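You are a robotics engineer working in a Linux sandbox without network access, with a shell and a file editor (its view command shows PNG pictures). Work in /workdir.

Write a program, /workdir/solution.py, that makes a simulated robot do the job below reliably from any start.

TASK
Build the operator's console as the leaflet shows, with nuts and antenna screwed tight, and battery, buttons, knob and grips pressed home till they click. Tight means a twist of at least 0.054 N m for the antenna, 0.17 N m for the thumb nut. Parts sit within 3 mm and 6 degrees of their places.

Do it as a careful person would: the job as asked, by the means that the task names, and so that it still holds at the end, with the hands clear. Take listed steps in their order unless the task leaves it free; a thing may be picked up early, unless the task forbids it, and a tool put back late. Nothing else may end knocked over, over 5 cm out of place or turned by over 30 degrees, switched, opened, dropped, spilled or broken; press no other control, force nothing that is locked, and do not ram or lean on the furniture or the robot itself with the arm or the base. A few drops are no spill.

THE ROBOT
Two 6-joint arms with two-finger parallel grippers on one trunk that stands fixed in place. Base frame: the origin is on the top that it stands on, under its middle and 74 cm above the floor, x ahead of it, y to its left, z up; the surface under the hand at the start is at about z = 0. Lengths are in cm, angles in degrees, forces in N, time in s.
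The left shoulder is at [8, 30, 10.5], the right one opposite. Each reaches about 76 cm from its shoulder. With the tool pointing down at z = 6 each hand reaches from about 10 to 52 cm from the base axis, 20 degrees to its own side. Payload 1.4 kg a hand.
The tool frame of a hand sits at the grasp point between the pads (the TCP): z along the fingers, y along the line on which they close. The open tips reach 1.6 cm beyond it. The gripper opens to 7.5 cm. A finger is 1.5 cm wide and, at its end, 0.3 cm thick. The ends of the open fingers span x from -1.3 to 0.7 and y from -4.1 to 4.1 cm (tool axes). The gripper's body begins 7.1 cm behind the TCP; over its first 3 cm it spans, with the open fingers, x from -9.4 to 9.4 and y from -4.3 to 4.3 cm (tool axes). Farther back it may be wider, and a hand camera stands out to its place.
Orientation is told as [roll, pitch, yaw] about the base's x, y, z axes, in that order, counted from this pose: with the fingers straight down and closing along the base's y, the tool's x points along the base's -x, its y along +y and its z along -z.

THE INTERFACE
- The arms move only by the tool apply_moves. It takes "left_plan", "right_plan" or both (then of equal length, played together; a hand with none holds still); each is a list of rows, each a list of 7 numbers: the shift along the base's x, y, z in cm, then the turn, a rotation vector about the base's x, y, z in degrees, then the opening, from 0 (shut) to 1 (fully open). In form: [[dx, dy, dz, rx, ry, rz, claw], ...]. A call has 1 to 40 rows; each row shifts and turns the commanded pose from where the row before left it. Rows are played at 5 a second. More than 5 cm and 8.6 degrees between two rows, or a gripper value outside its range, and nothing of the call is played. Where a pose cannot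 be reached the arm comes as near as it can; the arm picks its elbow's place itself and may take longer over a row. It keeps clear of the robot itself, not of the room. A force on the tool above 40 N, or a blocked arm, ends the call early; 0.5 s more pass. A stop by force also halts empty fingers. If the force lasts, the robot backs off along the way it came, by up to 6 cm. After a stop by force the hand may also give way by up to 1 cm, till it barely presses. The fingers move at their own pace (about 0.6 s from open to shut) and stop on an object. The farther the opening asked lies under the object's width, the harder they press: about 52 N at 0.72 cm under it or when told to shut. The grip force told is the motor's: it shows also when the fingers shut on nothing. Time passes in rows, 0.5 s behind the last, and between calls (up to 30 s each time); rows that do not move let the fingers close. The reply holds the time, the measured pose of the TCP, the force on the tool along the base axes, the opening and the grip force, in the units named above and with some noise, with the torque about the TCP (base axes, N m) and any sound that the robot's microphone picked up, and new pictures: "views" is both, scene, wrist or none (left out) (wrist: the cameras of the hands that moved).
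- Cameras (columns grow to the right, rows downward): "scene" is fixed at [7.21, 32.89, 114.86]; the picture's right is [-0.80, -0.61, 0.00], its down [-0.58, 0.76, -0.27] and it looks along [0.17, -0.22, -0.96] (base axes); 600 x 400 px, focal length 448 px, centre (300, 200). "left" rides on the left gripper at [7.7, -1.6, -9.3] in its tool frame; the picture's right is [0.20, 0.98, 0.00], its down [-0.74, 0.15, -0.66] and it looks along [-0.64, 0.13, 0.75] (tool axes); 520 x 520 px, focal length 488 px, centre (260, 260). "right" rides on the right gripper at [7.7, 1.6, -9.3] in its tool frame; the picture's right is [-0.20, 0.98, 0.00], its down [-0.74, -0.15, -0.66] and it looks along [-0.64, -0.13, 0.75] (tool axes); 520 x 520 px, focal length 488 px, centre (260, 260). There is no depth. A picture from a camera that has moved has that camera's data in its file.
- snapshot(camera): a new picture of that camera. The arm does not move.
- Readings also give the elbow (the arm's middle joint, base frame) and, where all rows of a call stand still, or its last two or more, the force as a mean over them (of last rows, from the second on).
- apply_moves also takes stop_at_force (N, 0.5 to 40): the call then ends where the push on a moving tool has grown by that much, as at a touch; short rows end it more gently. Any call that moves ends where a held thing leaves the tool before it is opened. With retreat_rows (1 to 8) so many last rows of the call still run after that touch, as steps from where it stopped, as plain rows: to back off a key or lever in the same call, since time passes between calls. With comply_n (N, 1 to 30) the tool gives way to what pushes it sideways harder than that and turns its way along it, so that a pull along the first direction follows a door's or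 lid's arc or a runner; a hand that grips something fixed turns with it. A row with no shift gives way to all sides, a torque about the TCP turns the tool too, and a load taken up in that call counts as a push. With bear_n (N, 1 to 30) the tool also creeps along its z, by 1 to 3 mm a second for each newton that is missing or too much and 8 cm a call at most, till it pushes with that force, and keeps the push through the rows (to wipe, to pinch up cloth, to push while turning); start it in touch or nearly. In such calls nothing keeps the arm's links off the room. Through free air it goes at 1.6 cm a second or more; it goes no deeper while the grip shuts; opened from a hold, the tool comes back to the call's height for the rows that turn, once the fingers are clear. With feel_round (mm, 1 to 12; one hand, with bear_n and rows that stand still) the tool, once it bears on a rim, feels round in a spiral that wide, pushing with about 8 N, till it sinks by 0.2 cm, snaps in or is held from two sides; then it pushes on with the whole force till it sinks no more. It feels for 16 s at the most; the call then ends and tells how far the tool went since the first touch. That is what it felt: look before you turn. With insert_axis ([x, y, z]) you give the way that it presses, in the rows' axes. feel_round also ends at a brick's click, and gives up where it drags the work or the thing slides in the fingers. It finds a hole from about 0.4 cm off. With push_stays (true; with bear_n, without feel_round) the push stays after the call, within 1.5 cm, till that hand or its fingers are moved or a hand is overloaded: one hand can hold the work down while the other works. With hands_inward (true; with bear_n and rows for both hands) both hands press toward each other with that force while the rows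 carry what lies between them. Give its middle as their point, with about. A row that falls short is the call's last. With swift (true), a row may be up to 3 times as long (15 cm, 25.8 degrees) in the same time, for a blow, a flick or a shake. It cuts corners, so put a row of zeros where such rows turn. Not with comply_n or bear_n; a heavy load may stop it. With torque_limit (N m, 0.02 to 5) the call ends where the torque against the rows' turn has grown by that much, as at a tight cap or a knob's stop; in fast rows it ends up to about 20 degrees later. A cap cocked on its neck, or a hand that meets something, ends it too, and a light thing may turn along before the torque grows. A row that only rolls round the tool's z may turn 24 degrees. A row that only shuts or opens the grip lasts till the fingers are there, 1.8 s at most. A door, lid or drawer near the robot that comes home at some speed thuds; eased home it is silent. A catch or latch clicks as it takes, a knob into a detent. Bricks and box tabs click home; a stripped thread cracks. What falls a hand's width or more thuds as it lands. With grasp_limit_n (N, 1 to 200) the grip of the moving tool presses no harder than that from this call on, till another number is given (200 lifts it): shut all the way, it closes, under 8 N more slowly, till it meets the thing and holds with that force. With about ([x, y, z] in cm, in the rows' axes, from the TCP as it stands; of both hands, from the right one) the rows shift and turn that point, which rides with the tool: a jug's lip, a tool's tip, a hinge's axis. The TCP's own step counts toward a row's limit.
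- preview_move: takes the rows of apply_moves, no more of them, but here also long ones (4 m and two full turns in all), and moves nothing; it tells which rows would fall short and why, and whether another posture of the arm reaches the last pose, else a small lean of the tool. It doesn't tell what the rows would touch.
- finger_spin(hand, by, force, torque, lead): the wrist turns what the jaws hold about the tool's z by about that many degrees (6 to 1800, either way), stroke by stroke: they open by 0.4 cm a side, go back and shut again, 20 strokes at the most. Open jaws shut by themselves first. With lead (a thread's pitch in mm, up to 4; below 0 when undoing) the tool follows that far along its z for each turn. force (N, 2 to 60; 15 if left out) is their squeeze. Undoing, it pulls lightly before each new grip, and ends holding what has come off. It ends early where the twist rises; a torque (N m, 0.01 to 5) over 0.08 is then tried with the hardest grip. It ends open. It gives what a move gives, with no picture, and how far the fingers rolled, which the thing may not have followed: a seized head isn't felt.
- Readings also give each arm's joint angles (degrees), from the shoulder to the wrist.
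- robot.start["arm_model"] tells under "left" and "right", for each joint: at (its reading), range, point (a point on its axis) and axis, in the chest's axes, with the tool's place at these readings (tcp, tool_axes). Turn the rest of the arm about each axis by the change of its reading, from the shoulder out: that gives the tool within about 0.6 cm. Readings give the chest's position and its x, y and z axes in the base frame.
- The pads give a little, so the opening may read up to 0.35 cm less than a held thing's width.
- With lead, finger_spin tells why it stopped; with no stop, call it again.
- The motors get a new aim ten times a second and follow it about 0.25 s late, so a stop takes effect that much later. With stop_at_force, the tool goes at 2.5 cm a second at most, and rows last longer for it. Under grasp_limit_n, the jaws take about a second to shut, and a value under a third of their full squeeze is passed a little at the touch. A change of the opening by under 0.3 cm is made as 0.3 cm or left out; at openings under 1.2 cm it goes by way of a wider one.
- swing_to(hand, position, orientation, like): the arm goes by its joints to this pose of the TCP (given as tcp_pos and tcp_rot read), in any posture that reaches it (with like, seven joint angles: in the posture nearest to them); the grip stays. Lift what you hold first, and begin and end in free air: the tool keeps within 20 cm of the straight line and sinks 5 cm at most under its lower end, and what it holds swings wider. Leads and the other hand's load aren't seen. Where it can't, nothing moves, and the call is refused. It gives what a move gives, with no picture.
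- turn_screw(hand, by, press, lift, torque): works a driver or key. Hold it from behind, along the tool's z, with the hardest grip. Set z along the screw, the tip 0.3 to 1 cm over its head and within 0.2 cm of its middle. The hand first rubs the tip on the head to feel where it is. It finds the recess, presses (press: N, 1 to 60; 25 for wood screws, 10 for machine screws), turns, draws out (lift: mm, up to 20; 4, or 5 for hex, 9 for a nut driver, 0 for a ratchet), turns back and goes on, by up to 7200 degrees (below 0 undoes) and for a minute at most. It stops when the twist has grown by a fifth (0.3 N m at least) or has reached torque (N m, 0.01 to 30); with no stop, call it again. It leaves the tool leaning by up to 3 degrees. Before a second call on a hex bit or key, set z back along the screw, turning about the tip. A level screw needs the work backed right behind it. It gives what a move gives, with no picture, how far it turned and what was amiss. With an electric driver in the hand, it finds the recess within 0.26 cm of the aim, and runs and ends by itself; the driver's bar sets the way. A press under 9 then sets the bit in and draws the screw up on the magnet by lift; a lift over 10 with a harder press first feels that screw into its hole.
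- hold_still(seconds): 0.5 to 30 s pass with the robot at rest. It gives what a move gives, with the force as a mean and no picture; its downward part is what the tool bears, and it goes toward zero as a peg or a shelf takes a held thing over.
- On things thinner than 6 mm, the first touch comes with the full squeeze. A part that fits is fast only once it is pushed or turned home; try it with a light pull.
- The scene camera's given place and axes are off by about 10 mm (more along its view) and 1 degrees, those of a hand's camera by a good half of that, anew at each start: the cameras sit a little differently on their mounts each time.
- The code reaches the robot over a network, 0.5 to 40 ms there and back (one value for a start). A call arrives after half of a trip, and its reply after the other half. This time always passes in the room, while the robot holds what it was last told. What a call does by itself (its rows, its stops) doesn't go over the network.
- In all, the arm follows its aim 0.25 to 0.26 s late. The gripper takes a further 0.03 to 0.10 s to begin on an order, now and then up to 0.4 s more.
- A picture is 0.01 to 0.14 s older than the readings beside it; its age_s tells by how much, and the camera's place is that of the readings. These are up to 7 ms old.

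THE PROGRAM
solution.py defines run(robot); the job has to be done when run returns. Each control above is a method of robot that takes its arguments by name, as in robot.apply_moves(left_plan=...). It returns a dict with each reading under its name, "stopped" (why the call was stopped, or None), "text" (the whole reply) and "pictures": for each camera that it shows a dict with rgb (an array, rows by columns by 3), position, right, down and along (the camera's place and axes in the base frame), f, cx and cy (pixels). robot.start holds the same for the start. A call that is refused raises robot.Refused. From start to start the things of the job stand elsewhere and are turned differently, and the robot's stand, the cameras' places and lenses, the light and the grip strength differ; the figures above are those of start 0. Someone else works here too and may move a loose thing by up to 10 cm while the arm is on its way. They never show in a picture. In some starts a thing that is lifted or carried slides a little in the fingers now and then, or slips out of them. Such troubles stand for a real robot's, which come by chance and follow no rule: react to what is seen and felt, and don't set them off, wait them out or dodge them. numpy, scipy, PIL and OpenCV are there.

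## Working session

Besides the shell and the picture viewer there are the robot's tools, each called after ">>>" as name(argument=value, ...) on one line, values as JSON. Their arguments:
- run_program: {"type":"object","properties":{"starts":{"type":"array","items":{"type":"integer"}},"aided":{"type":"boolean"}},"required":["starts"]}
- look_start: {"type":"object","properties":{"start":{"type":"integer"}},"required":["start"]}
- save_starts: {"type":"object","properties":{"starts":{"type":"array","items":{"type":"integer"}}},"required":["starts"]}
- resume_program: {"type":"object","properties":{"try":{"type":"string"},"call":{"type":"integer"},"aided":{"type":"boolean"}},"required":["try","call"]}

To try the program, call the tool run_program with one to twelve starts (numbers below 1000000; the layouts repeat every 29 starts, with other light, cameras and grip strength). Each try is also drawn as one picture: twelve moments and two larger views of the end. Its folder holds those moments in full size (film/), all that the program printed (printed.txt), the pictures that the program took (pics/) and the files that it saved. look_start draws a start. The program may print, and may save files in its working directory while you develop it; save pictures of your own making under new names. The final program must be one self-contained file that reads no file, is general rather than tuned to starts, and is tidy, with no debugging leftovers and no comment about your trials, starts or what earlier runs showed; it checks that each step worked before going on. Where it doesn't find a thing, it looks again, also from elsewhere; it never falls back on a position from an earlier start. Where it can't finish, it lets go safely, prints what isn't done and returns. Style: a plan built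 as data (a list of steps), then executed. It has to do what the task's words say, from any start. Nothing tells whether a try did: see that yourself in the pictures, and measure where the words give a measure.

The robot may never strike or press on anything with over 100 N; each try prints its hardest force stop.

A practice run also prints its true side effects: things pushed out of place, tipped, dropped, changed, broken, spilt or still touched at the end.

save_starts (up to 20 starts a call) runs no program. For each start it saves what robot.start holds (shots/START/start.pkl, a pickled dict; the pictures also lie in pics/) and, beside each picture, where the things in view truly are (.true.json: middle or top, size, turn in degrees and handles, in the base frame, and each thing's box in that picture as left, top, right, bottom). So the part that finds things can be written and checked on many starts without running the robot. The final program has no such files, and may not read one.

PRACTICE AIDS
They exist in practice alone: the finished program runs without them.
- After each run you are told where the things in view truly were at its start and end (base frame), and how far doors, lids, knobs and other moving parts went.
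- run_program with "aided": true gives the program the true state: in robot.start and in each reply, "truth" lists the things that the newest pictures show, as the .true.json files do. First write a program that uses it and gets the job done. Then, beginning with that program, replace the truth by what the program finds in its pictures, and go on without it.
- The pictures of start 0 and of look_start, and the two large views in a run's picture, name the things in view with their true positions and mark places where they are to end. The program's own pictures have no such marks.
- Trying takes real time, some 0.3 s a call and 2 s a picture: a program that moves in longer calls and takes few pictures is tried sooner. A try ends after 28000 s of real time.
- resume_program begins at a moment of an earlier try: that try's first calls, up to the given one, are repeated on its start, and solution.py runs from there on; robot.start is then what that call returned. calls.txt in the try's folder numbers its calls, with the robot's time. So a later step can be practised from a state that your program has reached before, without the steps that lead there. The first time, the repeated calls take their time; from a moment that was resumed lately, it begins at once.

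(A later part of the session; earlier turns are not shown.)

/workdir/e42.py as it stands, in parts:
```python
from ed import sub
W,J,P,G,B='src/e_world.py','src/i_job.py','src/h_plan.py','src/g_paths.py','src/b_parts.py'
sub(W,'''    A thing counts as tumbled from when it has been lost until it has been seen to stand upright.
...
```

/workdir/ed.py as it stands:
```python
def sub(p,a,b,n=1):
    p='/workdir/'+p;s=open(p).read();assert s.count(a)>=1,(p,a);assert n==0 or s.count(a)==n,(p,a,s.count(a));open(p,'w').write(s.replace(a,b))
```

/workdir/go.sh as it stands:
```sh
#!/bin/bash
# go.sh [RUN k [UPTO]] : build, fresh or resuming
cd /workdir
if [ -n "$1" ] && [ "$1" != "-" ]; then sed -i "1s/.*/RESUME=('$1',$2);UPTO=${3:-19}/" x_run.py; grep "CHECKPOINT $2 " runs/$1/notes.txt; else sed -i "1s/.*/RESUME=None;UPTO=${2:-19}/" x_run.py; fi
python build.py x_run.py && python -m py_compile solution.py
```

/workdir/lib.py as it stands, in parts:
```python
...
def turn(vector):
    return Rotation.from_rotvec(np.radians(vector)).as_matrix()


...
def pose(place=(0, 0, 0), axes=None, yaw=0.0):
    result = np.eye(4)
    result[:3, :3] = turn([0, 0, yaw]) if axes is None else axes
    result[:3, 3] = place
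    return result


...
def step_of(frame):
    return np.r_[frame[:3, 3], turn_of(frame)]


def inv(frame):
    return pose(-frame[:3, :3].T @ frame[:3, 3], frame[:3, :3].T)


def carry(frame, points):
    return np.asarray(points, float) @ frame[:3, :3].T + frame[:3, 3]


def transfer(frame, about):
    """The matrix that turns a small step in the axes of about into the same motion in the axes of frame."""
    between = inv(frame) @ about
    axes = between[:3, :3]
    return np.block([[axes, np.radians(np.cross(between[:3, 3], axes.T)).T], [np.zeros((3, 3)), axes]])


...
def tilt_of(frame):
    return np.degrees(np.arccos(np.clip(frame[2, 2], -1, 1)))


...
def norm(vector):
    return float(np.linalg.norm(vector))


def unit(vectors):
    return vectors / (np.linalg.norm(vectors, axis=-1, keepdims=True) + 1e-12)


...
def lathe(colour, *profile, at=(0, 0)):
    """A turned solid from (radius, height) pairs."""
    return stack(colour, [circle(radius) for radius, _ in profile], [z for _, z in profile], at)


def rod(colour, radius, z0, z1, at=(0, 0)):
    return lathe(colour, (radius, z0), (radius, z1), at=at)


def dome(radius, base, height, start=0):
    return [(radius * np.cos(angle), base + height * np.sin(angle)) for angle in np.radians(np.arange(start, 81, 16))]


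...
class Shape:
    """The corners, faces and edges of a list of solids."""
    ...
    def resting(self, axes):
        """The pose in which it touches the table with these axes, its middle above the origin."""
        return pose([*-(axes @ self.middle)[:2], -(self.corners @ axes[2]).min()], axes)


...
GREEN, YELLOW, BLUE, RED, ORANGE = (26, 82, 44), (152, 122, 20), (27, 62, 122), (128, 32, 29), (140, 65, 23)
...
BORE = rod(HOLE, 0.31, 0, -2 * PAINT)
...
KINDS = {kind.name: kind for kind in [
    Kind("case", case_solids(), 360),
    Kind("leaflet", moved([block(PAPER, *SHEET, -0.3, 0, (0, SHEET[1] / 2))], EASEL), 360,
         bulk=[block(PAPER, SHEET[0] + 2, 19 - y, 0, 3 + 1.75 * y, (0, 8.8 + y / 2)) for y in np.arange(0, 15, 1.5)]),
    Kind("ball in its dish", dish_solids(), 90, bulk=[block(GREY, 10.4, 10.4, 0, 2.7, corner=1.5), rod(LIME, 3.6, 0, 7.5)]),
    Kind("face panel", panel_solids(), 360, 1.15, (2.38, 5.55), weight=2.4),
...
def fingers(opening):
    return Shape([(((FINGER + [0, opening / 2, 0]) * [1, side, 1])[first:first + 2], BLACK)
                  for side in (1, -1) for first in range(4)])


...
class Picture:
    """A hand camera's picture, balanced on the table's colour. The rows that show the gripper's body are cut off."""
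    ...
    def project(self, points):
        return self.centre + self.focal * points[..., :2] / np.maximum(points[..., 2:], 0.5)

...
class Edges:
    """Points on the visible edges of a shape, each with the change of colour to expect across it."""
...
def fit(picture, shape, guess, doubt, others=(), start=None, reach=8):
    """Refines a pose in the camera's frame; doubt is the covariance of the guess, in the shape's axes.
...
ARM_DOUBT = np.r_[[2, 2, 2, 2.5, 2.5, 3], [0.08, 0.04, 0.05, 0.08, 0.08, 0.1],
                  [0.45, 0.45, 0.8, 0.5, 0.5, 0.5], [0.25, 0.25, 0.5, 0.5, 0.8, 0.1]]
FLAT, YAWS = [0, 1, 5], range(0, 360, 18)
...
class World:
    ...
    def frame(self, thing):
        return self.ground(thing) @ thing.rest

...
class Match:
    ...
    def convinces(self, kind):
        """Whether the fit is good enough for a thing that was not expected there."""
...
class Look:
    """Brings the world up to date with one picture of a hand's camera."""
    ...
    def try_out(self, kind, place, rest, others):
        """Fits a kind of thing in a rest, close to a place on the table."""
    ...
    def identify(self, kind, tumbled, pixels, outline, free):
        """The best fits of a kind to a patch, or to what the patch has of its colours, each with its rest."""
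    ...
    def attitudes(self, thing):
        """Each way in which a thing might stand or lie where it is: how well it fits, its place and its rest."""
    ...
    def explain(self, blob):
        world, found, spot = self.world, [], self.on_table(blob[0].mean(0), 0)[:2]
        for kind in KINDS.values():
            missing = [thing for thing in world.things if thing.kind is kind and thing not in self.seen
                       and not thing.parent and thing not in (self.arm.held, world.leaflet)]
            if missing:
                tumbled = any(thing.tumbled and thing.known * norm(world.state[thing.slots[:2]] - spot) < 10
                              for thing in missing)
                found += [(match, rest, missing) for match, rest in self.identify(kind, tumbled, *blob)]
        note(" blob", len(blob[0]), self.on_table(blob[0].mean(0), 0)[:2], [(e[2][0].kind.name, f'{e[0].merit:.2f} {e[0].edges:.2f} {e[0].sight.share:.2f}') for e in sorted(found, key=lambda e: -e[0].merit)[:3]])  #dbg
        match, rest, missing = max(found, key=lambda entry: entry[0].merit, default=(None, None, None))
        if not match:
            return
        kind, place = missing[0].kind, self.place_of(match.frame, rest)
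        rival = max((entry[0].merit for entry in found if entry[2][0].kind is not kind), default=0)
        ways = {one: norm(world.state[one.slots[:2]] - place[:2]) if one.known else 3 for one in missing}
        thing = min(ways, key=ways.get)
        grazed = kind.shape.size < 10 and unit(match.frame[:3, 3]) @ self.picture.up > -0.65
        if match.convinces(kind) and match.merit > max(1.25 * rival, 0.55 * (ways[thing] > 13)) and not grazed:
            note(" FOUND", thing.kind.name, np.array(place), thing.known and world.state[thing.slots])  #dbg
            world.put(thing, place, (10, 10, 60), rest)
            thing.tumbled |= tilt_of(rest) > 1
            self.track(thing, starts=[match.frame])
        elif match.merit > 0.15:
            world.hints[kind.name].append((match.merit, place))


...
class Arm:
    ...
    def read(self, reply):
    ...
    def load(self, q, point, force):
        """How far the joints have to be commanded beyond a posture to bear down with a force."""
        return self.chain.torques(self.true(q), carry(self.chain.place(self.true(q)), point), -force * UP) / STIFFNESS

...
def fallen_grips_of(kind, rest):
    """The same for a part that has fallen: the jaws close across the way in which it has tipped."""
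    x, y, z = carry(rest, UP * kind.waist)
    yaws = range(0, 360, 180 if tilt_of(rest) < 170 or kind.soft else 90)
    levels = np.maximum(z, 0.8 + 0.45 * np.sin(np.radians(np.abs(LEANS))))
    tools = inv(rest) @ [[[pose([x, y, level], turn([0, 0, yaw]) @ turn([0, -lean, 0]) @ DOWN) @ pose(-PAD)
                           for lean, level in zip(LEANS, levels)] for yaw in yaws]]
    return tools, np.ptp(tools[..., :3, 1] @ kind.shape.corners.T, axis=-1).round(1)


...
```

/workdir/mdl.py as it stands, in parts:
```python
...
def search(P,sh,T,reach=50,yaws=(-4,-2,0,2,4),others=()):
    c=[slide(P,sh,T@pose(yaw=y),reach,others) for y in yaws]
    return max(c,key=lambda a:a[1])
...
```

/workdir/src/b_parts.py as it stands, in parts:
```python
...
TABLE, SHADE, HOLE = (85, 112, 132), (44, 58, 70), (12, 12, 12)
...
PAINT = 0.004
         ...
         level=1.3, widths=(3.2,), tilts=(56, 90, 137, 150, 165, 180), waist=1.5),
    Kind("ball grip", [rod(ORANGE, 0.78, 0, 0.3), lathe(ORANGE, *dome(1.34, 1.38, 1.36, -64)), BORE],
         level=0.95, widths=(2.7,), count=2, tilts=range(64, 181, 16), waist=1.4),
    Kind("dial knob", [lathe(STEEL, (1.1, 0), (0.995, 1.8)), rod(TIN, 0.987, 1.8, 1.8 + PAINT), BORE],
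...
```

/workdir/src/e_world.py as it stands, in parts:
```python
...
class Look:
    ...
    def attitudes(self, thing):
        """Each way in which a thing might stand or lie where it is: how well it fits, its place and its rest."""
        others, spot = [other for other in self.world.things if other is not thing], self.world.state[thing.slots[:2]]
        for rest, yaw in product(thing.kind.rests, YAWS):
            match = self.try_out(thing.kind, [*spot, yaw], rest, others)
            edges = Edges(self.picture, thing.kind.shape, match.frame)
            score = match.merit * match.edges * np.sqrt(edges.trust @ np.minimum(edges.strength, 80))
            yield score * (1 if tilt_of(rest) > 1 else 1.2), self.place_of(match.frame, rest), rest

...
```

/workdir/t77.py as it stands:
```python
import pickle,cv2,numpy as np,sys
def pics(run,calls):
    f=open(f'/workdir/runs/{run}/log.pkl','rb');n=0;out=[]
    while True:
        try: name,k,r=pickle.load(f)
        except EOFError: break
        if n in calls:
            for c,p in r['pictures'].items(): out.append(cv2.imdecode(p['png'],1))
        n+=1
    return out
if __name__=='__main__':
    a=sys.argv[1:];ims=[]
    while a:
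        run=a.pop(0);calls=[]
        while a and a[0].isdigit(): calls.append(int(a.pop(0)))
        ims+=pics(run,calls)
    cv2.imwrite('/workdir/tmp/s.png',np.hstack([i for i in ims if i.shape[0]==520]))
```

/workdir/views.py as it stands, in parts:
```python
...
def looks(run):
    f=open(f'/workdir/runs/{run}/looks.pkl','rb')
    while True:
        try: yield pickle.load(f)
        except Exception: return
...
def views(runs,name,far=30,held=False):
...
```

View /workdir/tmp/s.png

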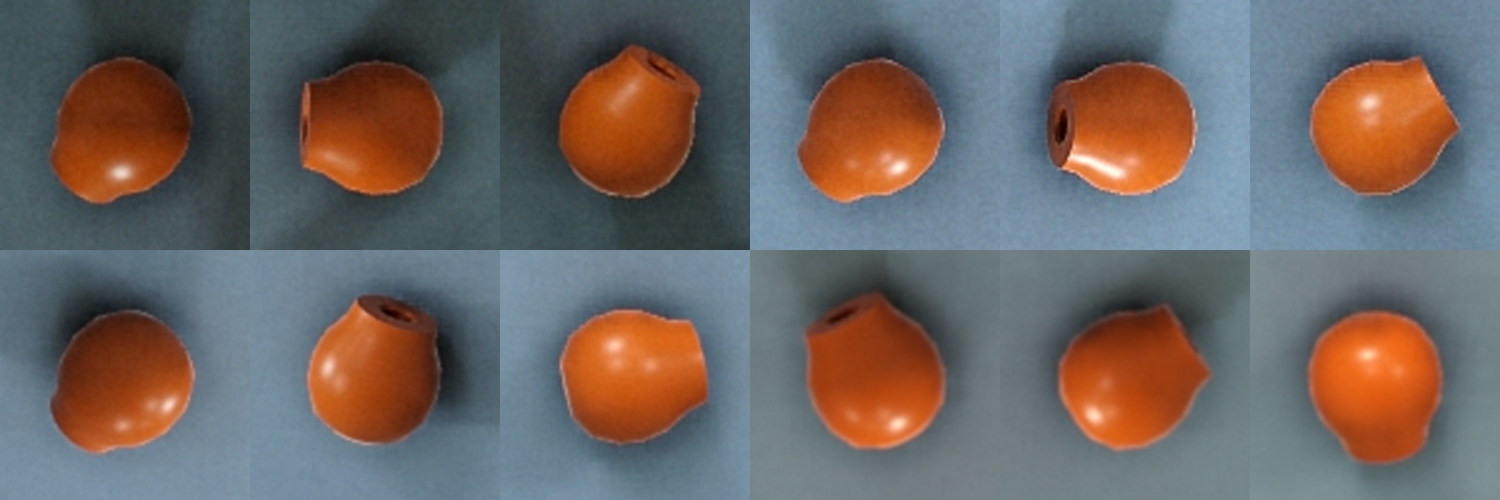

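```bash
cd /workdir; cat t76.py ly.sh | cut -c1-260; grep -n "def dome" -A8 src/a_geom.py; grep -n "def lathe" -A8 src/a_geom.py; sed -n 28,62p src/c_vision.py
```

```text
import sys,pickle,itertools
exec(open('/workdir/lib.py').read())
D=pickle.load(open('tmp/lying.pkl','rb'));part=int(sys.argv[1]);out=[]
class A:
    held=pinching=None;mounted=True;oriented=False;slots=np.arange(24)
    def camera(s): return s.cam
    def mount(s): return s.mnt
class W(World):
    def slopes(s,arm,frame,thing=None):
        S=np.zeros((6,len(s.state)));S[:,:6]=transfer(frame,pose(frame[:3,3]))*(np.array([.3,.3,.7,.8,.8,.8])/ARM_DOUBT[:6]);return S
groups=[list(g) for _,g in itertools.groupby(D,key=lambda e:(e['run'],e['name']))]
for g in groups[part::2]:
    kind=KINDS[g[0]['name']];tot=0;line=[];t0=_tm.process_time();ms=[]
    for e in g:
        a=A();x=e['look'];a.cam,a.mnt,a.opening,a.gains=x['camera'],x['mount'],x['opening'],list(x['gain']);w=W()
        L=Look(w,a,e['pic']);P=L.picture;c=P.project(carry(inv(a.cam),e['centre']))
        bl=min(L.blobs(),key=lambda b:np.linalg.norm(b[0]-c,axis=1).min())
        f=sorted(L.identify(kind,True,*bl),key=lambda m:-m[0].merit)
        if not f or not P.inside(c,30): line.append('-');continue
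        m,rest=f[0];pl=L.place_of(m.frame,rest);line.append(f"{tilt_of(rest):.0f}/{pl[2]:.0f}:{m.merit:.2f}({m.edges:.2f}){'' if m.convinces(kind) else '!'}")
        ms.append((np.array(list(L.merits(next(t for t in w.things if t.kind is kind),pl[:2]))),L,pl))
    if ms:
        tot=sum(m[0] for m in ms)/len(ms);lies=list(product(kind.rests,YAWS));o=np.argsort(-tot);up=[(pose(yaw=y)@r)[:3,2] for r,y in lies]
        riv=next(i for i in o if up[i]@up[o[0]]<0.7)
        print(g[0]['run'][9:],kind.name[:8],'true',g[0]['tilt'],line,'=>',f"{tilt_of(lies[o[0]][0]):.0f}/{lies[o[0]][1]} {tot[o[0]]:.2f} rival {tilt_of(lies[riv][0]):.0f}/{lies[riv][1]} {tot[riv]:.2f}",round(_tm.process_time()-t0),flush=True)
        _,L,pl=ms[-1];r,y=lies[o[0]];m=L.try_out(kind,[*pl[:2],y],r,[]);P=L.picture
        im=cv2.resize((255*np.clip(P.smooth[:,:,::-1]/200,0,1)**0.7).astype(np.uint8),None,fx=2,fy=2,interpolation=cv2.INTER_CUBIC)
        for px in Edges(P,kind.shape,m.frame,most=150).pixels: u,v=np.round(px*2+.5).astype(int);im[v:v+2,u:u+2]=(255,0,255)
        s=int(kind.shape.size*2*P.focal/norm(m.frame[:3,3]));t=cv2.resize(cv2.getRectSubPix(im,(s,s),tuple(map(float,2*P.project(carry(m.frame,kind.shape.middle))))),(200,200))
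        cv2.putText(t,f"{g[0]['run'][9:]} {g[0]['tilt']:.0f}",(2,14),0,.5,(0,0,255),1);cv2.imwrite(f"tmp/ly_{kind.name[:5]}_{g[0]['run'][9:]}.png",t)
    else: print(g[0]['run'][9:],kind.name,line)
cd /workdir; rm -f tmp/ly_*; (NOTES=/dev/null python t76.py 0 > tmp/a.txt 2>&1 & NOTES=/dev/null python t76.py 1 > tmp/b.txt 2>&1; wait); cat tmp/a.txt tmp/b.txt | sort -k2,2 | tr -d "'"; python - <<'F'
import cv2,glob,numpy as np
t=[cv2.imread(f) for f in sorted(glob.glob('tmp/ly_*.png'))]
while len(t)%9: t.append(0*t[0])
cv2.imwrite('tmp/s.png',np.vstack([np.hstack(t[i:i+9]) for i in range(0,len(t),9)]))
F
117:def dome(radius, base, height, start=0):
118-    return [(radius * np.cos(angle), base + height * np.sin(angle)) for angle in np.radians(np.arange(start, 81, 16))]
119-
120-
121-def moved(solids, frame):
122-    return [(carry(frame, rings), colour) for rings, colour in solids]
123-
124-
125-class Shape:
108:def lathe(colour, *profile, at=(0, 0)):
109-    """A turned solid from (radius, height) pairs."""
110-    return stack(colour, [circle(radius) for radius, _ in profile], [z for _, z in profile], at)
111-
112-
113-def rod(colour, radius, z0, z1, at=(0, 0)):
114-    return lathe(colour, (radius, z0), (radius, z1), at=at)
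115-
116-

class Picture:
    """A hand camera's picture, balanced on the table's colour. The rows that show the gripper's body are cut off."""

    def __init__(self, data, gains):
        self.smooth = cv2.GaussianBlur(np.asarray(data["rgb"], np.float32)[:-44], (0, 0), 0.7)
        self.smooth *= balance(self.smooth[::4, ::4].reshape(-1, 3), gains)
        self.focal = float(data["f"])
        self.centre = np.array([data["cx"], data["cy"]], float) - 0.5
        self.size = np.array(self.smooth.shape[1::-1])
        self.up = -UP
        self.hand = []

    def project(self, points):
        return self.centre + self.focal * points[..., :2] / np.maximum(points[..., 2:], 0.5)

    def rays(self, pixels):
        pixels = np.asarray(pixels, float)
        return np.concatenate([(pixels - self.centre) / self.focal, np.ones(pixels.shape[:-1] + (1,))], -1)

    def inside(self, pixels, border=4):
        return ((pixels > border) & (pixels < self.size - 1 - border)).all(-1)

    def sample(self, pixels):
        grid = np.ascontiguousarray(pixels, np.float32)
        return cv2.remap(self.smooth, grid, None, cv2.INTER_LINEAR, borderMode=cv2.BORDER_REPLICATE)

    @cached_property
    def bare(self):
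        """Where the picture shows the table, lit or in shadow."""
        tints = hue(cv2.GaussianBlur(self.smooth, (0, 0), 1.2)) - hue(TABLE)
        return (np.linalg.norm(tints[..., :2], axis=-1) < 0.095) & (np.abs(tints[..., 2] + 0.2) < 0.8)

    @cached_property
    def slopes(self):
```

```bash
cd /workdir; cat > t80.py <<'E'
# collects the inspections of runs
import pickle,re,sys,numpy as np,cv2
out=[]
for run in sys.argv[1:]:
    notes=open(f'/workdir/runs/{run}/notes.txt').read().split('\n');looks=[];dumps={};log=[]
    for fn,put in (('looks.pkl',lambda d:dumps.__setitem__(d['call'],d)),('log.pkl',log.append)):
        f=open(f'/workdir/runs/{run}/{fn}','rb')
        while True:
            try: put(pickle.load(f))
            except EOFError: break
    last=None
    for l in notes:
        if ' LOOK ' in l: looks.append(int(l[1:].split()[0]))
        if m:=re.search(r'\] INSPECT ([a-z ]+) \[(.*?)\]',l):
            name,spot=m.group(1),np.array(m.group(2).split(),float)
            if last is not None and np.linalg.norm(spot[:2]-last)<.3: continue
            last=spot[:2];views=[]
            for c in looks[-3:]:
                p=dict(log[c][2]['pictures'][dumps[c]['arm']]);views.append((p,dumps[c]))
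            T=[t for c in looks[-3:] for t in log[c][2].get('truth') or [] if t['name']==name and np.linalg.norm(np.array(t['centre'][:2])-spot[:2])<5]
            out.append(dict(run=run,name=name,spot=spot,views=views,tilt=T[0]['tilt'] if T else None))
pickle.dump(out,open('/workdir/tmp/insp.pkl','wb'));print([(e['name'][:4],e['tilt']) for e in out])
E
python t80.py 040_start{1..8}
cat > insp.py <<'E'
import sys,pickle
exec(open('/workdir/lib.py').read())
D=pickle.load(open('/workdir/tmp/insp.pkl','rb'))
class A:
    held=pinching=None;mounted=True;oriented=False;slots=np.arange(24)
    def camera(s): return s.cam
    def mount(s): return s.mnt
class W(World):
    def slopes(s,arm,frame,thing=None):
        S=np.zeros((6,len(s.state)));S[:,:6]=transfer(frame,pose(frame[:3,3]))*(np.array([.15,.15,.3,.5,.5,.5])/ARM_DOUBT[:6]);return S
def looks_of(e):
    for p,x in e['views']:
        a=A();a.cam,a.mnt,a.opening,a.gains=x['camera'],x['mount'],x['opening'],list(x['gain']);w=W()
        me=next(t for t in w.things if t.kind.name==e['name']);w.put(me,e['spot'])
        for n,f,_,_ in x['things']:
            if n==e['name'] and norm(f[:2,3]-e['spot'][:2])<4: w.put(me,[*carry(f,me.kind.shape.middle)[:2],0])
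        yield Look(w,a,{**p,'rgb':cv2.imdecode(p['png'],1)[:,:,::-1]}),me
E
cat > t81.py <<'E'
exec(open('/workdir/insp.py').read())
V=[]
for e in D:
    if e['name']=='ball grip':
        for L,me in looks_of(e):
            k=me.kind;rest=k.shape.resting(turn([0,e['tilt'],0]))
            m=max((L.try_out(k,[*L.world.state[me.slots[:2]],y],rest,[]) for y in YAWS),key=lambda m:m.edges);V.append([L.picture,m.frame]);print(round(m.edges,2),end=' ')
def shape(p): return Shape([lathe(ORANGE,(p[0],0),(p[1],p[2])),lathe(ORANGE,*dome(p[3],p[4],p[5],-48)),BORE])
doubt=np.diag(np.square([.15,.15,.15,4,4,.1]))
def score(p,keep=False):
    s=shape(p);t=[]
    for v in V:
        f,e,_=fit(v[0],s,v[1],doubt,[],reach=4);t.append(e)
        if keep: v[1]=f
    return np.mean(t)
p=np.array([.8,1.1,.6,1.34,1.42,1.3]);best=score(p,True);print('\n',best)
for step in (.06,.06,.03,.03,.015):
    for i in range(6):
        for d in (step,-step):
            q=p.copy();q[i]+=d;s=score(q)
            if s>best: p,best=q,score(q,True);break
    print(p,best)
ts=[]
for P,f in V:
    im=cv2.resize((255*np.clip(P.smooth[:,:,::-1]/200,0,1)**0.7).astype(np.uint8),None,fx=4,fy=4,interpolation=cv2.INTER_CUBIC)
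    for px in Edges(P,shape(p),f,most=150).pixels: u,v=np.round(px*4+1.5).astype(int);im[v:v+2,u:u+2]=(255,0,255)
    ts.append(cv2.getRectSubPix(im,(260,260),tuple(map(float,4*P.project(carry(f,[0,0,1.3]))))))
cv2.imwrite('/workdir/tmp/s.png',np.vstack([np.hstack(ts[:6]),np.hstack(ts[6:12])]))
E
cd scratch; NOTES=/dev/null python ../t81.py
```

```text
[('ball', 79), ('stop', None), ('gree', 0), ('joys', 90), ('joys', 0), ('ball', 79), ('stop', None), ('whit', 180), ('whit', 90), ('whit', 0), ('joys', 90), ('joys', 0), ('thum', 90), ('thum', 90), ('thum', 0), ('ante', 93), ('ante', 0), ('dial', None), ('dial', None), ('whit', 90), ('whit', 0), ('ball', 79), ('gree', 90), ('gree', 0), ('stop', None), ('batt', 0), ('ball', 96), ('joys', 90), ('joys', 0)]
0.81 0.8 0.84 0.71 0.7 0.8 0.73 0.7 0.7 0.74 0.76 0.74 
 0.7572558387833421
[0.86 1.04 0.66 1.34 1.48 1.36] 0.8331762039807628
[0.8  1.04 0.66 1.34 1.48 1.36] 0.8364241940033978
[0.83 1.07 0.69 1.34 1.48 1.36] 0.8472184698437272
[0.83 1.07 0.69 1.34 1.48 1.36] 0.8472184698437272
[0.83 1.06 0.69 1.34 1.48 1.36] 0.8478381878591107
```

View /workdir/tmp/s.png

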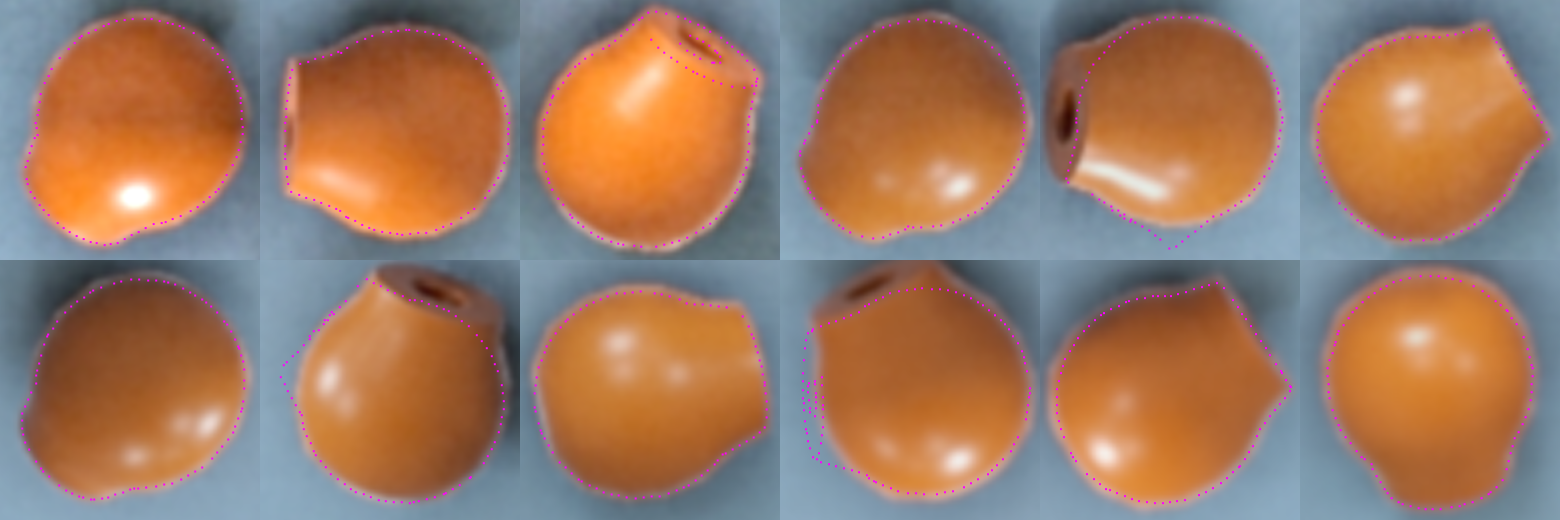

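```bash
cd /workdir; grep -n -A1 '"ball grip"' backup/src_08/b_parts.py | cut -c1-200; python - <<'E'
s=open('t81.py').read()
a=s.index('V=[]');b=s.index('doubt=')
s=s[:a]+'''def shape(p): return Shape([lathe(ORANGE,(p[0],0),(p[1],p[2])),lathe(ORANGE,(p[1],p[2]),(p[3],1.05),(p[4],1.5),(p[5],1.95),(p[6],2.35),(p[7],p[8])),rod((70,38,22),p[0],0,-PAINT),BORE])
p=np.array([.83,1.06,.62,1.27,1.34,1.26,1.03,.55,2.72])
V=[]
for e in D:
    if e['name']=='ball grip':
        LL=list(looks_of(e));k=LL[0][1].kind;k.shape=shape(p);rest=k.shape.resting(turn([0,e['tilt'],0]))
        M=[[L.try_out(k,[*L.world.state[me.slots[:2]],y],rest,[]) for y in YAWS] for L,me in LL]
        i=np.array([[m.edges for m in r] for r in M]).sum(0).argmax()
        for (L,me),r in zip(LL,M): V.append([L.picture,r[i].frame]);print(round(r[i].edges,2),end=' ')
'''+s[b:]
s=s.replace("p=np.array([.8,1.1,.6,1.34,1.42,1.3]);","").replace("range(6):","range(9):").replace("(.06,.06,.03,.03,.015)","(.06,.04,.03,.02,.015)")
open('t81.py','w').write(s)
E
cd scratch; NOTES=/dev/null python ../t81.py
```

```text
132:    Kind("ball grip", [lathe(ORANGE, (0.82, 0), *dome(1.34, 1.38, 1.36, -32))], level=0.95, widths=(2.7,), count=2),
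133-    Kind("dial knob", [lathe(STEEL, (1.1, 0), (0.995, 1.8)), rod(TIN, 0.987, 1.8, 1.8 + PAINT)],
0.88 0.86 0.8 0.87 0.78 0.91 0.87 0.74 0.91 0.79 0.89 0.91 
 0.8589414351511054
[0.83 1.06 0.62 1.27 1.28 1.26 1.03 0.55 2.72] 0.8620376296368999
[0.79 1.02 0.58 1.27 1.28 1.26 1.07 0.55 2.72] 0.8759620325329908
[0.79 0.99 0.55 1.24 1.31 1.26 1.07 0.55 2.72] 0.8965851371142249
[0.79 0.99 0.55 1.24 1.31 1.24 1.07 0.55 2.72] 0.8970114007230264
[0.79 0.99 0.55 1.24 1.31 1.24 1.07 0.55 2.72] 0.8970114007230264
```

View /workdir/tmp/s.png

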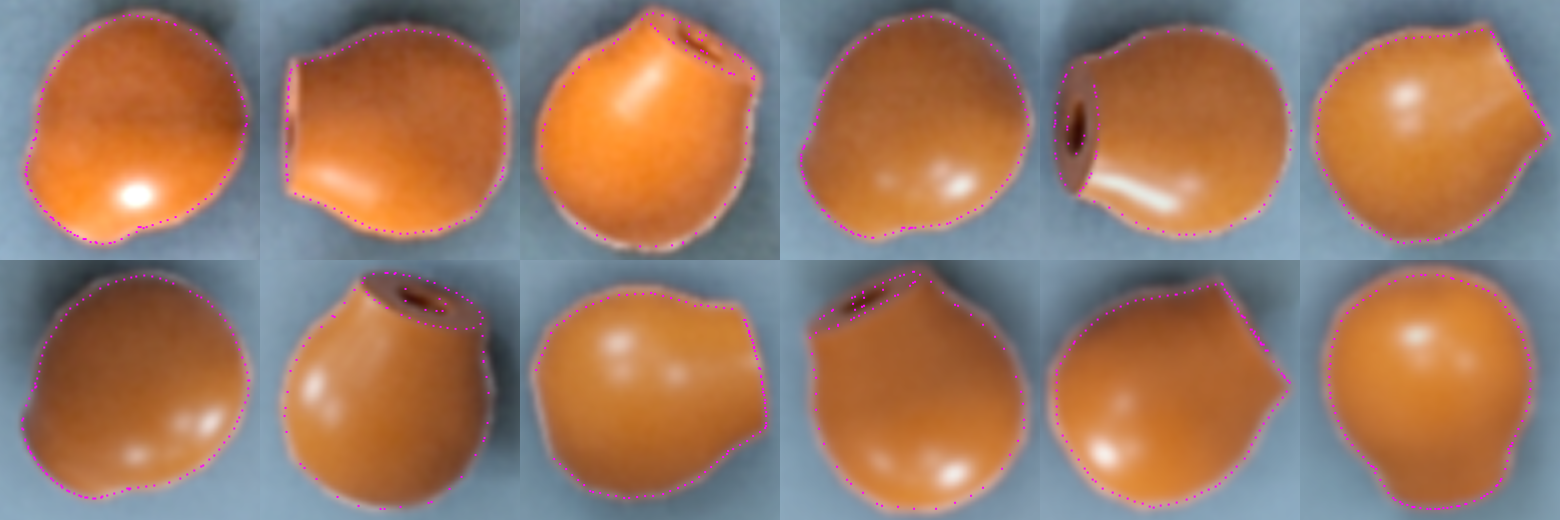

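```bash
cd /workdir; cat > t82.py <<'E'
exec(open('/workdir/lib.py').read())
import pickle,glob
def shape(p): return Shape([lathe(ORANGE,(p[0],0),(p[1],p[2])),lathe(ORANGE,(p[1],p[2]),(p[3],1.05),(p[4],1.5),(p[5],1.95),(p[6],2.35),(p[7],p[8])),rod((70,38,22),p[0],0,-PAINT),BORE])
old=Shape([lathe(ORANGE, (0.82, 0), *dome(1.34, 1.38, 1.36, -32))])
p=np.array([0.79,0.99,0.55,1.24,1.31,1.24,1.07,0.55,2.72]);V=[]
for run in sorted(glob.glob('/workdir/runs/037_start*')):
    dumps=[];log=[]
    for fn,put in (('looks.pkl',dumps.append),('log.pkl',log.append)):
        f=open(f'{run}/{fn}','rb')
        while True:
            try: put(pickle.load(f))
            except EOFError: break
    c=[(d,inv(d['camera'])@f) for d in dumps for n,f,seen,st in d['things'] if n=='ball grip' and seen and not st and not d['held']]
    c=[x for x in c if norm(x[1][:3,3])<14.5][::3][:3]
    for d,f in c:
        q=log[d['call']][2]['pictures'][d['arm']];P=Picture({**q,'rgb':cv2.imdecode(q['png'],1)[:,:,::-1]},list(d['gain']));P.up=d['camera'][2,:3];P.hand=[(fingers(d['opening']),inv(d['mount']))]
        V.append((P,f))
print(len(V))
def test(s,z):
    doubt=np.diag(np.square([.2,.2,z,.5,.5,.1]));R=[fit(P,s,f,doubt,[],reach=6) for P,f in V]
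    sh=[]
    for (P,f),r in zip(V,R):
        d=step_of(inv(f)@r[0])[:3];ray=-inv(f)[:3,3];ray=unit(ray*[1,1,0]);sh.append([d@ray,d[2]])
    return np.round([np.mean([r[1] for r in R]),*np.mean(sh,0)],3)
for z in (.02,.2): print('old',test(old,z),'new',test(shape(p),z),'new*1.02',test(shape(p*[1,1.02,1,1.02,1.02,1.02,1.02,1,1]),z))
E
cd scratch; NOTES=/dev/null python ../t82.py; grep -h -A1 "SUNK ball" ../runs/037_start*/notes.txt | grep -v "^--" | cut -c1-140 | head -12
```

```text
15
old [ 0.78 -0.01  0.02] new [ 0.71 -0.11  0.03] new*1.02 [ 0.76 -0.09 -0.02]
old [ 0.83 -0.04  0.08] new [ 0.78 -0.15  0.11] new*1.02 [ 0.77 -0.06 -0.06]
[1053 1676s] SUNK ball grip 0.55 below entry -0.17 [-0.05  0.65  1.07  0.15 -0.34 -0.02]
[1053 1676s] TRUTH ball grip [27.3 -4.7  9.2] 62.00 tilt 1 foot [7.9, 10.6]
[1066 1693s] SUNK ball grip 0 below entry 0.81 [-0.02 -0.05  0.09  0.18  0.19  0.1 ]
[1066 1693s] TRUTH ball grip [27.7 -4.2  8.5] 62.00 tilt 1 foot [7.1, 9.8]
[1145 1762s] SUNK ball grip 0.55 below entry -0.36 [ 0.06  0.57  1.26  0.15 -0.39 -0.06]
[1145 1762s] TRUTH ball grip [ 27.8 -19.6   9.3] -99.00 tilt 5 foot [7.8, 10.8]
[1155 1775s] SUNK ball grip 0 below entry 0.82 [-0.2   0.01  0.08 -1.76  2.53 -0.08]
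[1155 1775s] TRUTH ball grip [ 27.3 -20.2   8.5] -99.00 tilt 3 foot [7.1, 9.9]
[948 1527s] SUNK ball grip 0.55 below entry -0.30 [ 0.14  0.61  1.2   0.09 -0.56  0.13]
[948 1527s] TRUTH ball grip [27.3 -3.5  9.3] -116.00 tilt 5 foot [7.8, 10.8]
[967 1552s] SUNK ball grip 0 below entry 0.82 [-0.02  0.    0.08 -1.72  1.8  -0.02]
[967 1552s] TRUTH ball grip [27.4 -4.1  8.5] -116.00 tilt 3 foot [7.0, 10.0]
```

```bash
cd /workdir; python - <<'E'
from ed import sub
sub('src/b_parts.py','''[rod(ORANGE, 0.78, 0, 0.3), lathe(ORANGE, *dome(1.34, 1.38, 1.36, -64)), BORE],
''','''[lathe(ORANGE, (0.8, 0), (1.02, 0.52)), lathe(ORANGE, (1.02, 0.52), *dome(1.34, 1.38, 1.36, -16)),
                       rod((70, 38, 22), 0.8, 0, -PAINT), BORE],
''')
E
./go.sh -; cat > t83.py <<'E'
exec(open('/workdir/insp.py').read())
for e in D[int(sys.argv[1])::2]:
    if len(sys.argv)>2 and not any(a in e['name'] for a in sys.argv[2:]): continue
    S=[];B=[]
    for L,me in looks_of(e):
        f=list(L.attitudes(me));S.append([x[0] for x in f])
    n=len(YAWS);T=np.sum(S,0);up=np.array([(pose(yaw=y)@r)[:3,2] for r,y in product(me.kind.rests,YAWS)]);i=T.argmax()
    j=np.where(up@up[i]<.7,T,0).argmax();t=lambda i:f'{np.degrees(np.arccos(up[i,2])):.0f}/{YAWS[i%n]}:{T[i]:.0f}'
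    print(e['name'][:6],e['run'][1:].replace('_start','.'),'true',e['tilt'],'=>',t(i),'rival',t(j),'upright',round(T[:n].max()),flush=True)
E
cat > in.sh <<'E'
cd /workdir/scratch; (NOTES=/dev/null python ../t83.py 0 "$@" > ../tmp/a.txt 2>&1 & NOTES=/dev/null python ../t83.py 1 "$@" > ../tmp/b.txt 2>&1; wait); cat ../tmp/a.txt ../tmp/b.txt | sort
E
bash in.sh; cd scratch; sed -i 's/^for z in.*/for z in (.02,): print("old",test(old,z),"now",test(KINDS["ball grip"].shape,z))/' ../t82.py; NOTES=/dev/null python ../t82.py
```

```text
  j=np.where(up@up[i]<.7,T,0).argmax();t=lambda i:f'{np.degrees(np.arccos(up[i,2])):.0f}/{YAWS[i%n]}:{T[i]:.0f}'
  j=np.where(up@up[i]<.7,T,0).argmax();t=lambda i:f'{np.degrees(np.arccos(up[i,2])):.0f}/{YAWS[i%n]}:{T[i]:.0f}'
/workdir/scratch/../t83.py:8: RuntimeWarning: invalid value encountered in arccos
/workdir/scratch/../t83.py:8: RuntimeWarning: invalid value encountered in arccos
antenn 40.5 true 0 => nan/234:122 rival 93/54:3 upright 122
antenn 40.5 true 93 => 93/126:75 rival 93/306:9 upright 6
ball g 40.1 true 79 => 64/18:139 rival 0/216:113 upright 113
ball g 40.2 true 79 => 80/342:130 rival 0/18:95 upright 95
ball g 40.7 true 79 => 80/324:115 rival 0/72:84 upright 84
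ball g 40.8 true 96 => 96/234:141 rival 0/162:116 upright 116
batter 40.8 true 0 => 0/180:239 rival 180/90:75 upright 239
dial k 40.5 true None => 0/72:207 rival 180/18:45 upright 207
dial k 40.5 true None => 91/36:86 rival 0/288:69 upright 69
green  40.1 true 0 => nan/144:125 rival 180/0:74 upright 125
green  40.7 true 0 => nan/234:157 rival 180/18:97 upright 157
green  40.7 true 90 => 91/18:84 rival 91/198:69 upright 50
joysti 40.2 true 0 => 0/36:288 rival 90/288:6 upright 288
joysti 40.2 true 90 => 90/252:178 rival 0/0:6 upright 6
joysti 40.4 true 0 => 0/90:274 rival 90/180:11 upright 274
joysti 40.4 true 90 => 90/198:173 rival 0/18:6 upright 6
joysti 40.8 true 0 => 0/180:293 rival 90/180:9 upright 293
joysti 40.8 true 90 => 90/198:197 rival 0/108:6 upright 6
stop b 40.1 true None => nan/234:179 rival nan/144:68 upright 179
stop b 40.2 true None => 0/54:176 rival 56/54:91 upright 176
stop b 40.7 true None => 56/234:138 rival 0/252:52 upright 52
thumb  40.4 true 0 => 0/180:245 rival 180/198:121 upright 245
thumb  40.4 true 90 => 90/234:141 rival 0/0:56 upright 56
thumb  40.4 true 90 => 90/288:122 rival 90/108:61 upright 50
white  40.3 true 0 => 0/162:170 rival 180/252:81 upright 170
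white  40.3 true 180 => 180/54:124 rival 0/90:81 upright 81
white  40.3 true 90 => 91/252:124 rival 91/72:101 upright 49
white  40.6 true 0 => 0/198:155 rival 180/324:87 upright 155
white  40.6 true 90 => 91/216:143 rival 91/36:114 upright 77
15
old [ 0.78 -0.01  0.02] now [ 0.74 -0.    0.02]
```

```bash
cd /workdir; python - <<'E'
from ed import sub
sub('src/b_parts.py','''[lathe(ORANGE, (0.8, 0), (1.02, 0.52)), lathe(ORANGE, (1.02, 0.52), *dome(1.34, 1.38, 1.36, -16)),
                       rod((70, 38, 22), 0.8, 0, -PAINT), BORE],
''','''[lathe(ORANGE, (0.82, 0), *dome(1.34, 1.38, 1.36, -32)), rod((70, 38, 22), 0.8, 0, -PAINT), BORE],
''')
sub('t83.py','np.arccos(up[i,2])','np.arccos(min(up[i,2],1))')
E
./go.sh -; bash in.sh ball; cd scratch; NOTES=/dev/null python ../t82.py
```

```text
ball g 40.1 true 79 => 64/0:129 rival 0/324:120 upright 120
ball g 40.2 true 79 => 80/342:115 rival 0/288:96 upright 96
ball g 40.7 true 79 => 80/324:111 rival 0/270:88 upright 88
ball g 40.8 true 96 => 96/234:126 rival 0/342:111 upright 111
15
old [ 0.78 -0.01  0.02] now [ 0.78 -0.01  0.02]
```

```bash
cd /workdir; python - <<'E'
from ed import sub
sub('src/b_parts.py','''[lathe(ORANGE, (0.82, 0), *dome(1.34, 1.38, 1.36, -32)), rod((70, 38, 22), 0.8, 0, -PAINT), BORE],
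''','''[lathe(ORANGE, (0.8, -0.05), (1.0, 0.48)), lathe(ORANGE, (1.0, 0.48), *dome(1.34, 1.38, 1.36, -32)),
                       rod((70, 38, 22), 0.8, -0.05, -0.05 - PAINT), rod(HOLE, 0.31, 0, -0.06)],
''')
sub('src/e_world.py','yield score * (1 if tilt_of(rest) > 1 else 1.2), self','yield score, self')
E
./go.sh -; bash in.sh ball; cd scratch; NOTES=/dev/null python ../t82.py; cd ..; sed -i 's/(0.8, -0.05), (1.0, 0.48)/(0.8, 0), (1.0, 0.48)/; s/rod((70, 38, 22), 0.8, -0.05, -0.05 - PAINT), rod(HOLE, 0.31, 0, -0.06)/rod((70, 38, 22), 0.8, 0, -PAINT), BORE/' src/b_parts.py; ./go.sh -; bash in.sh ball; cd scratch; NOTES=/dev/null python ../t82.py
```

```text
ball g 40.1 true 79 => 64/18:151 rival 0/144:97 upright 97
ball g 40.2 true 79 => 80/342:139 rival 64/288:80 upright 78
ball g 40.7 true 79 => 80/324:131 rival 64/180:74 upright 66
ball g 40.8 true 96 => 96/234:161 rival 64/180:100 upright 97
15
old [ 0.78 -0.01  0.02] now [ 0.73 -0.    0.02]
ball g 40.1 true 79 => 80/18:138 rival 0/306:94 upright 94
ball g 40.2 true 79 => 80/342:125 rival 64/288:83 upright 78
ball g 40.7 true 79 => 80/324:112 rival 64/198:79 upright 72
ball g 40.8 true 96 => 96/234:131 rival 64/198:105 upright 102
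15
old [ 0.78 -0.01  0.02] now [ 0.76 -0.    0.02]
```

```bash
cd /workdir; python - <<'E'
from ed import sub
W='src/e_world.py'
sub(W,'''                found += [(match, rest, missing) for match, rest in self.identify(kind, tumbled, *blob)]
''','''                found += [(match.merit * (1.35 if tumbled else 1), match, rest, missing)
                          for match, rest in self.identify(kind, tumbled, *blob)]
''')
sub(W,'''[(e[2][0].kind.name, f'{e[0].merit:.2f} {e[0].edges:.2f} {e[0].sight.share:.2f}') for e in sorted(found, key=lambda e: -e[0].merit)[:3]]''','''[(e[3][0].kind.name, f'{e[1].merit:.2f} {e[1].edges:.2f} {e[1].sight.share:.2f}') for e in sorted(found, key=lambda e: -e[0])[:3]]''')
sub(W,'''        match, rest, missing = max(found, key=lambda entry: entry[0].merit, default=(None, None, None))
        if not match:
            return
''','''        if not found:
            return
        odds, match, rest, missing = max(found, key=lambda entry: entry[0])
''')
sub(W,"rival = max((entry[0].merit for entry in found if entry[2][0].kind is not kind), default=0)","rival = max((entry[0] for entry in found if entry[3][0].kind is not kind), default=0)")
sub(W,"match.convinces(kind) and match.merit > max(","match.convinces(kind) and odds > max(")
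sub(W,"append((match.merit, place))","append((match.merit * (0.3 + match.sight.share), place))")
sub('src/h_plan.py','''    yaws = range(0, 360, 180 if tilt_of(rest) < 170 or kind.soft else 90)
''','''    yaws = range(0, 360, 180 if kind.soft or kind.shape.size > 6 else 90)
''')
sub('src/h_plan.py','the jaws close across the way in which it has tipped.','the jaws close across the way in which it has tipped, or along it.')
E
./go.sh -; cd scratch; NOTES=/dev/null python -c "
exec(open('/workdir/lib.py').read())
print({k:round(v.shape.size,1) for k,v in KINDS.items()})"; cd ..; python - <<'E'
import pickle
f=open('runs/040_start6/log.pkl','rb')
for n in range(33):
    name,k,r=pickle.load(f)
    if n>=28: print(n,name,{a:b for a,b in k.items() if 'plan' not in a},r['left_joint angles'],r['left_tcp_pos'],r['left_force'],r['left_torque'],[l for l in r['text'].split('\n') if not l.startswith(('left','right','chest','clock'))])
E
sed -n 1,30p src/d_arm.py
```

```text
{'case': 29.7, 'leaflet': 51.6, 'ball in its dish': 15.6, 'face panel': 29.2, 'circuit board': 16.5, 'joystick module': 8.7, 'radio module': 6.5, 'battery': 5.7, 'antenna': 6.5, 'dust boot': 5.1, 'stop button': 5.2, 'ball grip': 4.7, 'dial knob': 3.6, 'thumb nut': 3.4, 'green button': 2.9, 'yellow button': 2.9, 'blue button': 2.9, 'white button': 2.9}
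28 apply_moves {} [-45.3, -38.1, 0.0, 112.1, 82.1, 90.1, -0.5] [15.31, 39.52, 20.08] [1.6, -0.7, 1.4] [-0.01, -0.03, -0.01] []
29 apply_moves {'views': 'wrist'} [41.3, 58.6, 0.0, 28.9, 79.1, 106.5, -93.1] [52.54, 1.01, 9.89] [-4.2, 5.1, -1.7] [-0.28, -0.26, 0.01] []
30 swing_to {'hand': 'left', 'position': [50.99166786969197, 2.5302792835159096, 9.149210466172594], 'orientation': [5.854826958357718, 17.86493383664178, -133.3591974666803], 'like': [41.46939659075353, 59.81968175138442, 0.0, 27.558709246912798, 85.88126088066196, 107.55413881258629, -93.85857792812665]} [41.3, 58.6, 0.0, 28.9, 79.1, 106.5, -93.1] [52.54, 1.0, 9.9] [-4.0, 4.8, -3.3] [-0.29, -0.18, 0.04] []
31 swing_to {'hand': 'left', 'position': [52.540030540120185, 0.9999698843782596, 9.900019355774615], 'orientation': [13.099834555303314, 16.799977762092958, -130.49997299936916], 'like': [41.32813322739095, 58.456095555465616, 0.0, 29.164064439580372, 78.9619137171804, 106.54222994962007, -93.07986770546252]} [41.2, 59.5, 0.0, 28.4, 79.3, 106.6, -93.0] [52.61, 1.05, 9.28] [2.8, -2.6, -0.7] [0.04, -0.06, 0.01] []
32 apply_moves {'views': 'wrist'} [41.2, 51.7, 0.0, 25.5, 78.3, 106.7, -93.0] [53.04, 0.81, 18.17] [-3.1, 2.2, -2.1] [-0.07, -0.1, -0.05] []
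# ----------------------------------------------------------------------------------------------
# Arms: kinematics, and joint commands that allow for friction
# ----------------------------------------------------------------------------------------------

JOINTS = [0, 1, 3, 4, 5, 6]
STRAIGHTEST = 26.0
STIFFNESS = np.radians([80.0, 80.0, 80.0, 10.0, 10.0, 10.0])
MASSES = np.triu(np.tile([1.4, 1.0, 0.45, 0.4, 0.7], (6, 1)), -1)
SAG = np.array([0.0, 0.04, 0.0, 0.5, 0.7, 0.0])
PLAY = np.array([0.15, 0.03, 0.0, 0.06, 0.1, 0.17])
MOUNTS = {"left": nudge(np.array([7.73, -1.63, -9.33, -34.32, -27.97, 74.70])),
          "right": nudge(np.array([7.73, 1.63, -9.33, -29.48, -36.25, 96.82]))}


class Chain:
    """The joints of one arm. All methods take one posture or an array of them."""

    def __init__(self, model, chest):
        self.rest, self.range = np.array(model["at"])[JOINTS], np.array(model["range"])[JOINTS]
        self.range[2, 0] = STRAIGHTEST
        self.pivots, self.axes = np.array(model["point"])[JOINTS] + chest, unit(np.array(model["axis"])[JOINTS])
        self.tool = pose(np.add(model["tcp"], chest), turn(turn_of(np.array(model["tool_axes"]).T)))
        self.twists = np.zeros((6, 4, 4))
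        self.twists[:, :3, :3] = np.cross(np.eye(3), self.axes[:, None])
        self.twists[:, :3, 3] = np.cross(self.pivots, self.axes)

    def links(self, q):
        """The tool's pose, and a point on and the direction of each joint's axis."""
        angles = np.radians(q - self.rest)[..., None, None]
        frames = np.eye(4) + np.sin(angles) * self.twists + (1 - np.cos(angles)) * (self.twists @ self.twists)
```

```bash
cd /workdir; ls runs/040_start6/film | tr '\n' ' '; python t77.py 040_start6 29 32; python - <<'E'
import cv2,glob,numpy as np,pickle
a=cv2.imread('tmp/s.png');fs=sorted(glob.glob('runs/040_start6/film/*.png'));b=cv2.imread(fs[5]);print(fs[5],b.shape)
b=cv2.resize(b,None,fx=520/b.shape[0],fy=520/b.shape[0]);cv2.imwrite('tmp/s.png',np.hstack([a,b])[:, :])
f=open('runs/040_start6/looks.pkl','rb')
while True:
    d=pickle.load(f)
    if d['call']==27: print([(n,fr[:2,3].round(1),round(np.degrees(np.arctan2(fr[1,0],fr[0,0])))) for n,fr,_,_ in d['things'] if n in('leaflet','case','radio module')]);break
E
grep -n "^29 \|^28 " runs/040_start6/calls.txt | cut -c1-200
```

```text
00_0s.png 01_15s.png 02_33s.png 03_45s.png 04_66s.png 05_77s.png 06_102s.png 07_119s.png 08_144s.png 09_162s.png 10_197s.png 11_216s.png runs/040_start6/film/05_77s.png (400, 640, 3)
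[('case', array([30.6,  9. ]), -88), ('leaflet', array([55.8,  8. ]), -92), ('radio module', array([51.2,  5.4]), 45)]
28:28 101.6 s apply_moves
29:29 108.2 s apply_moves
```

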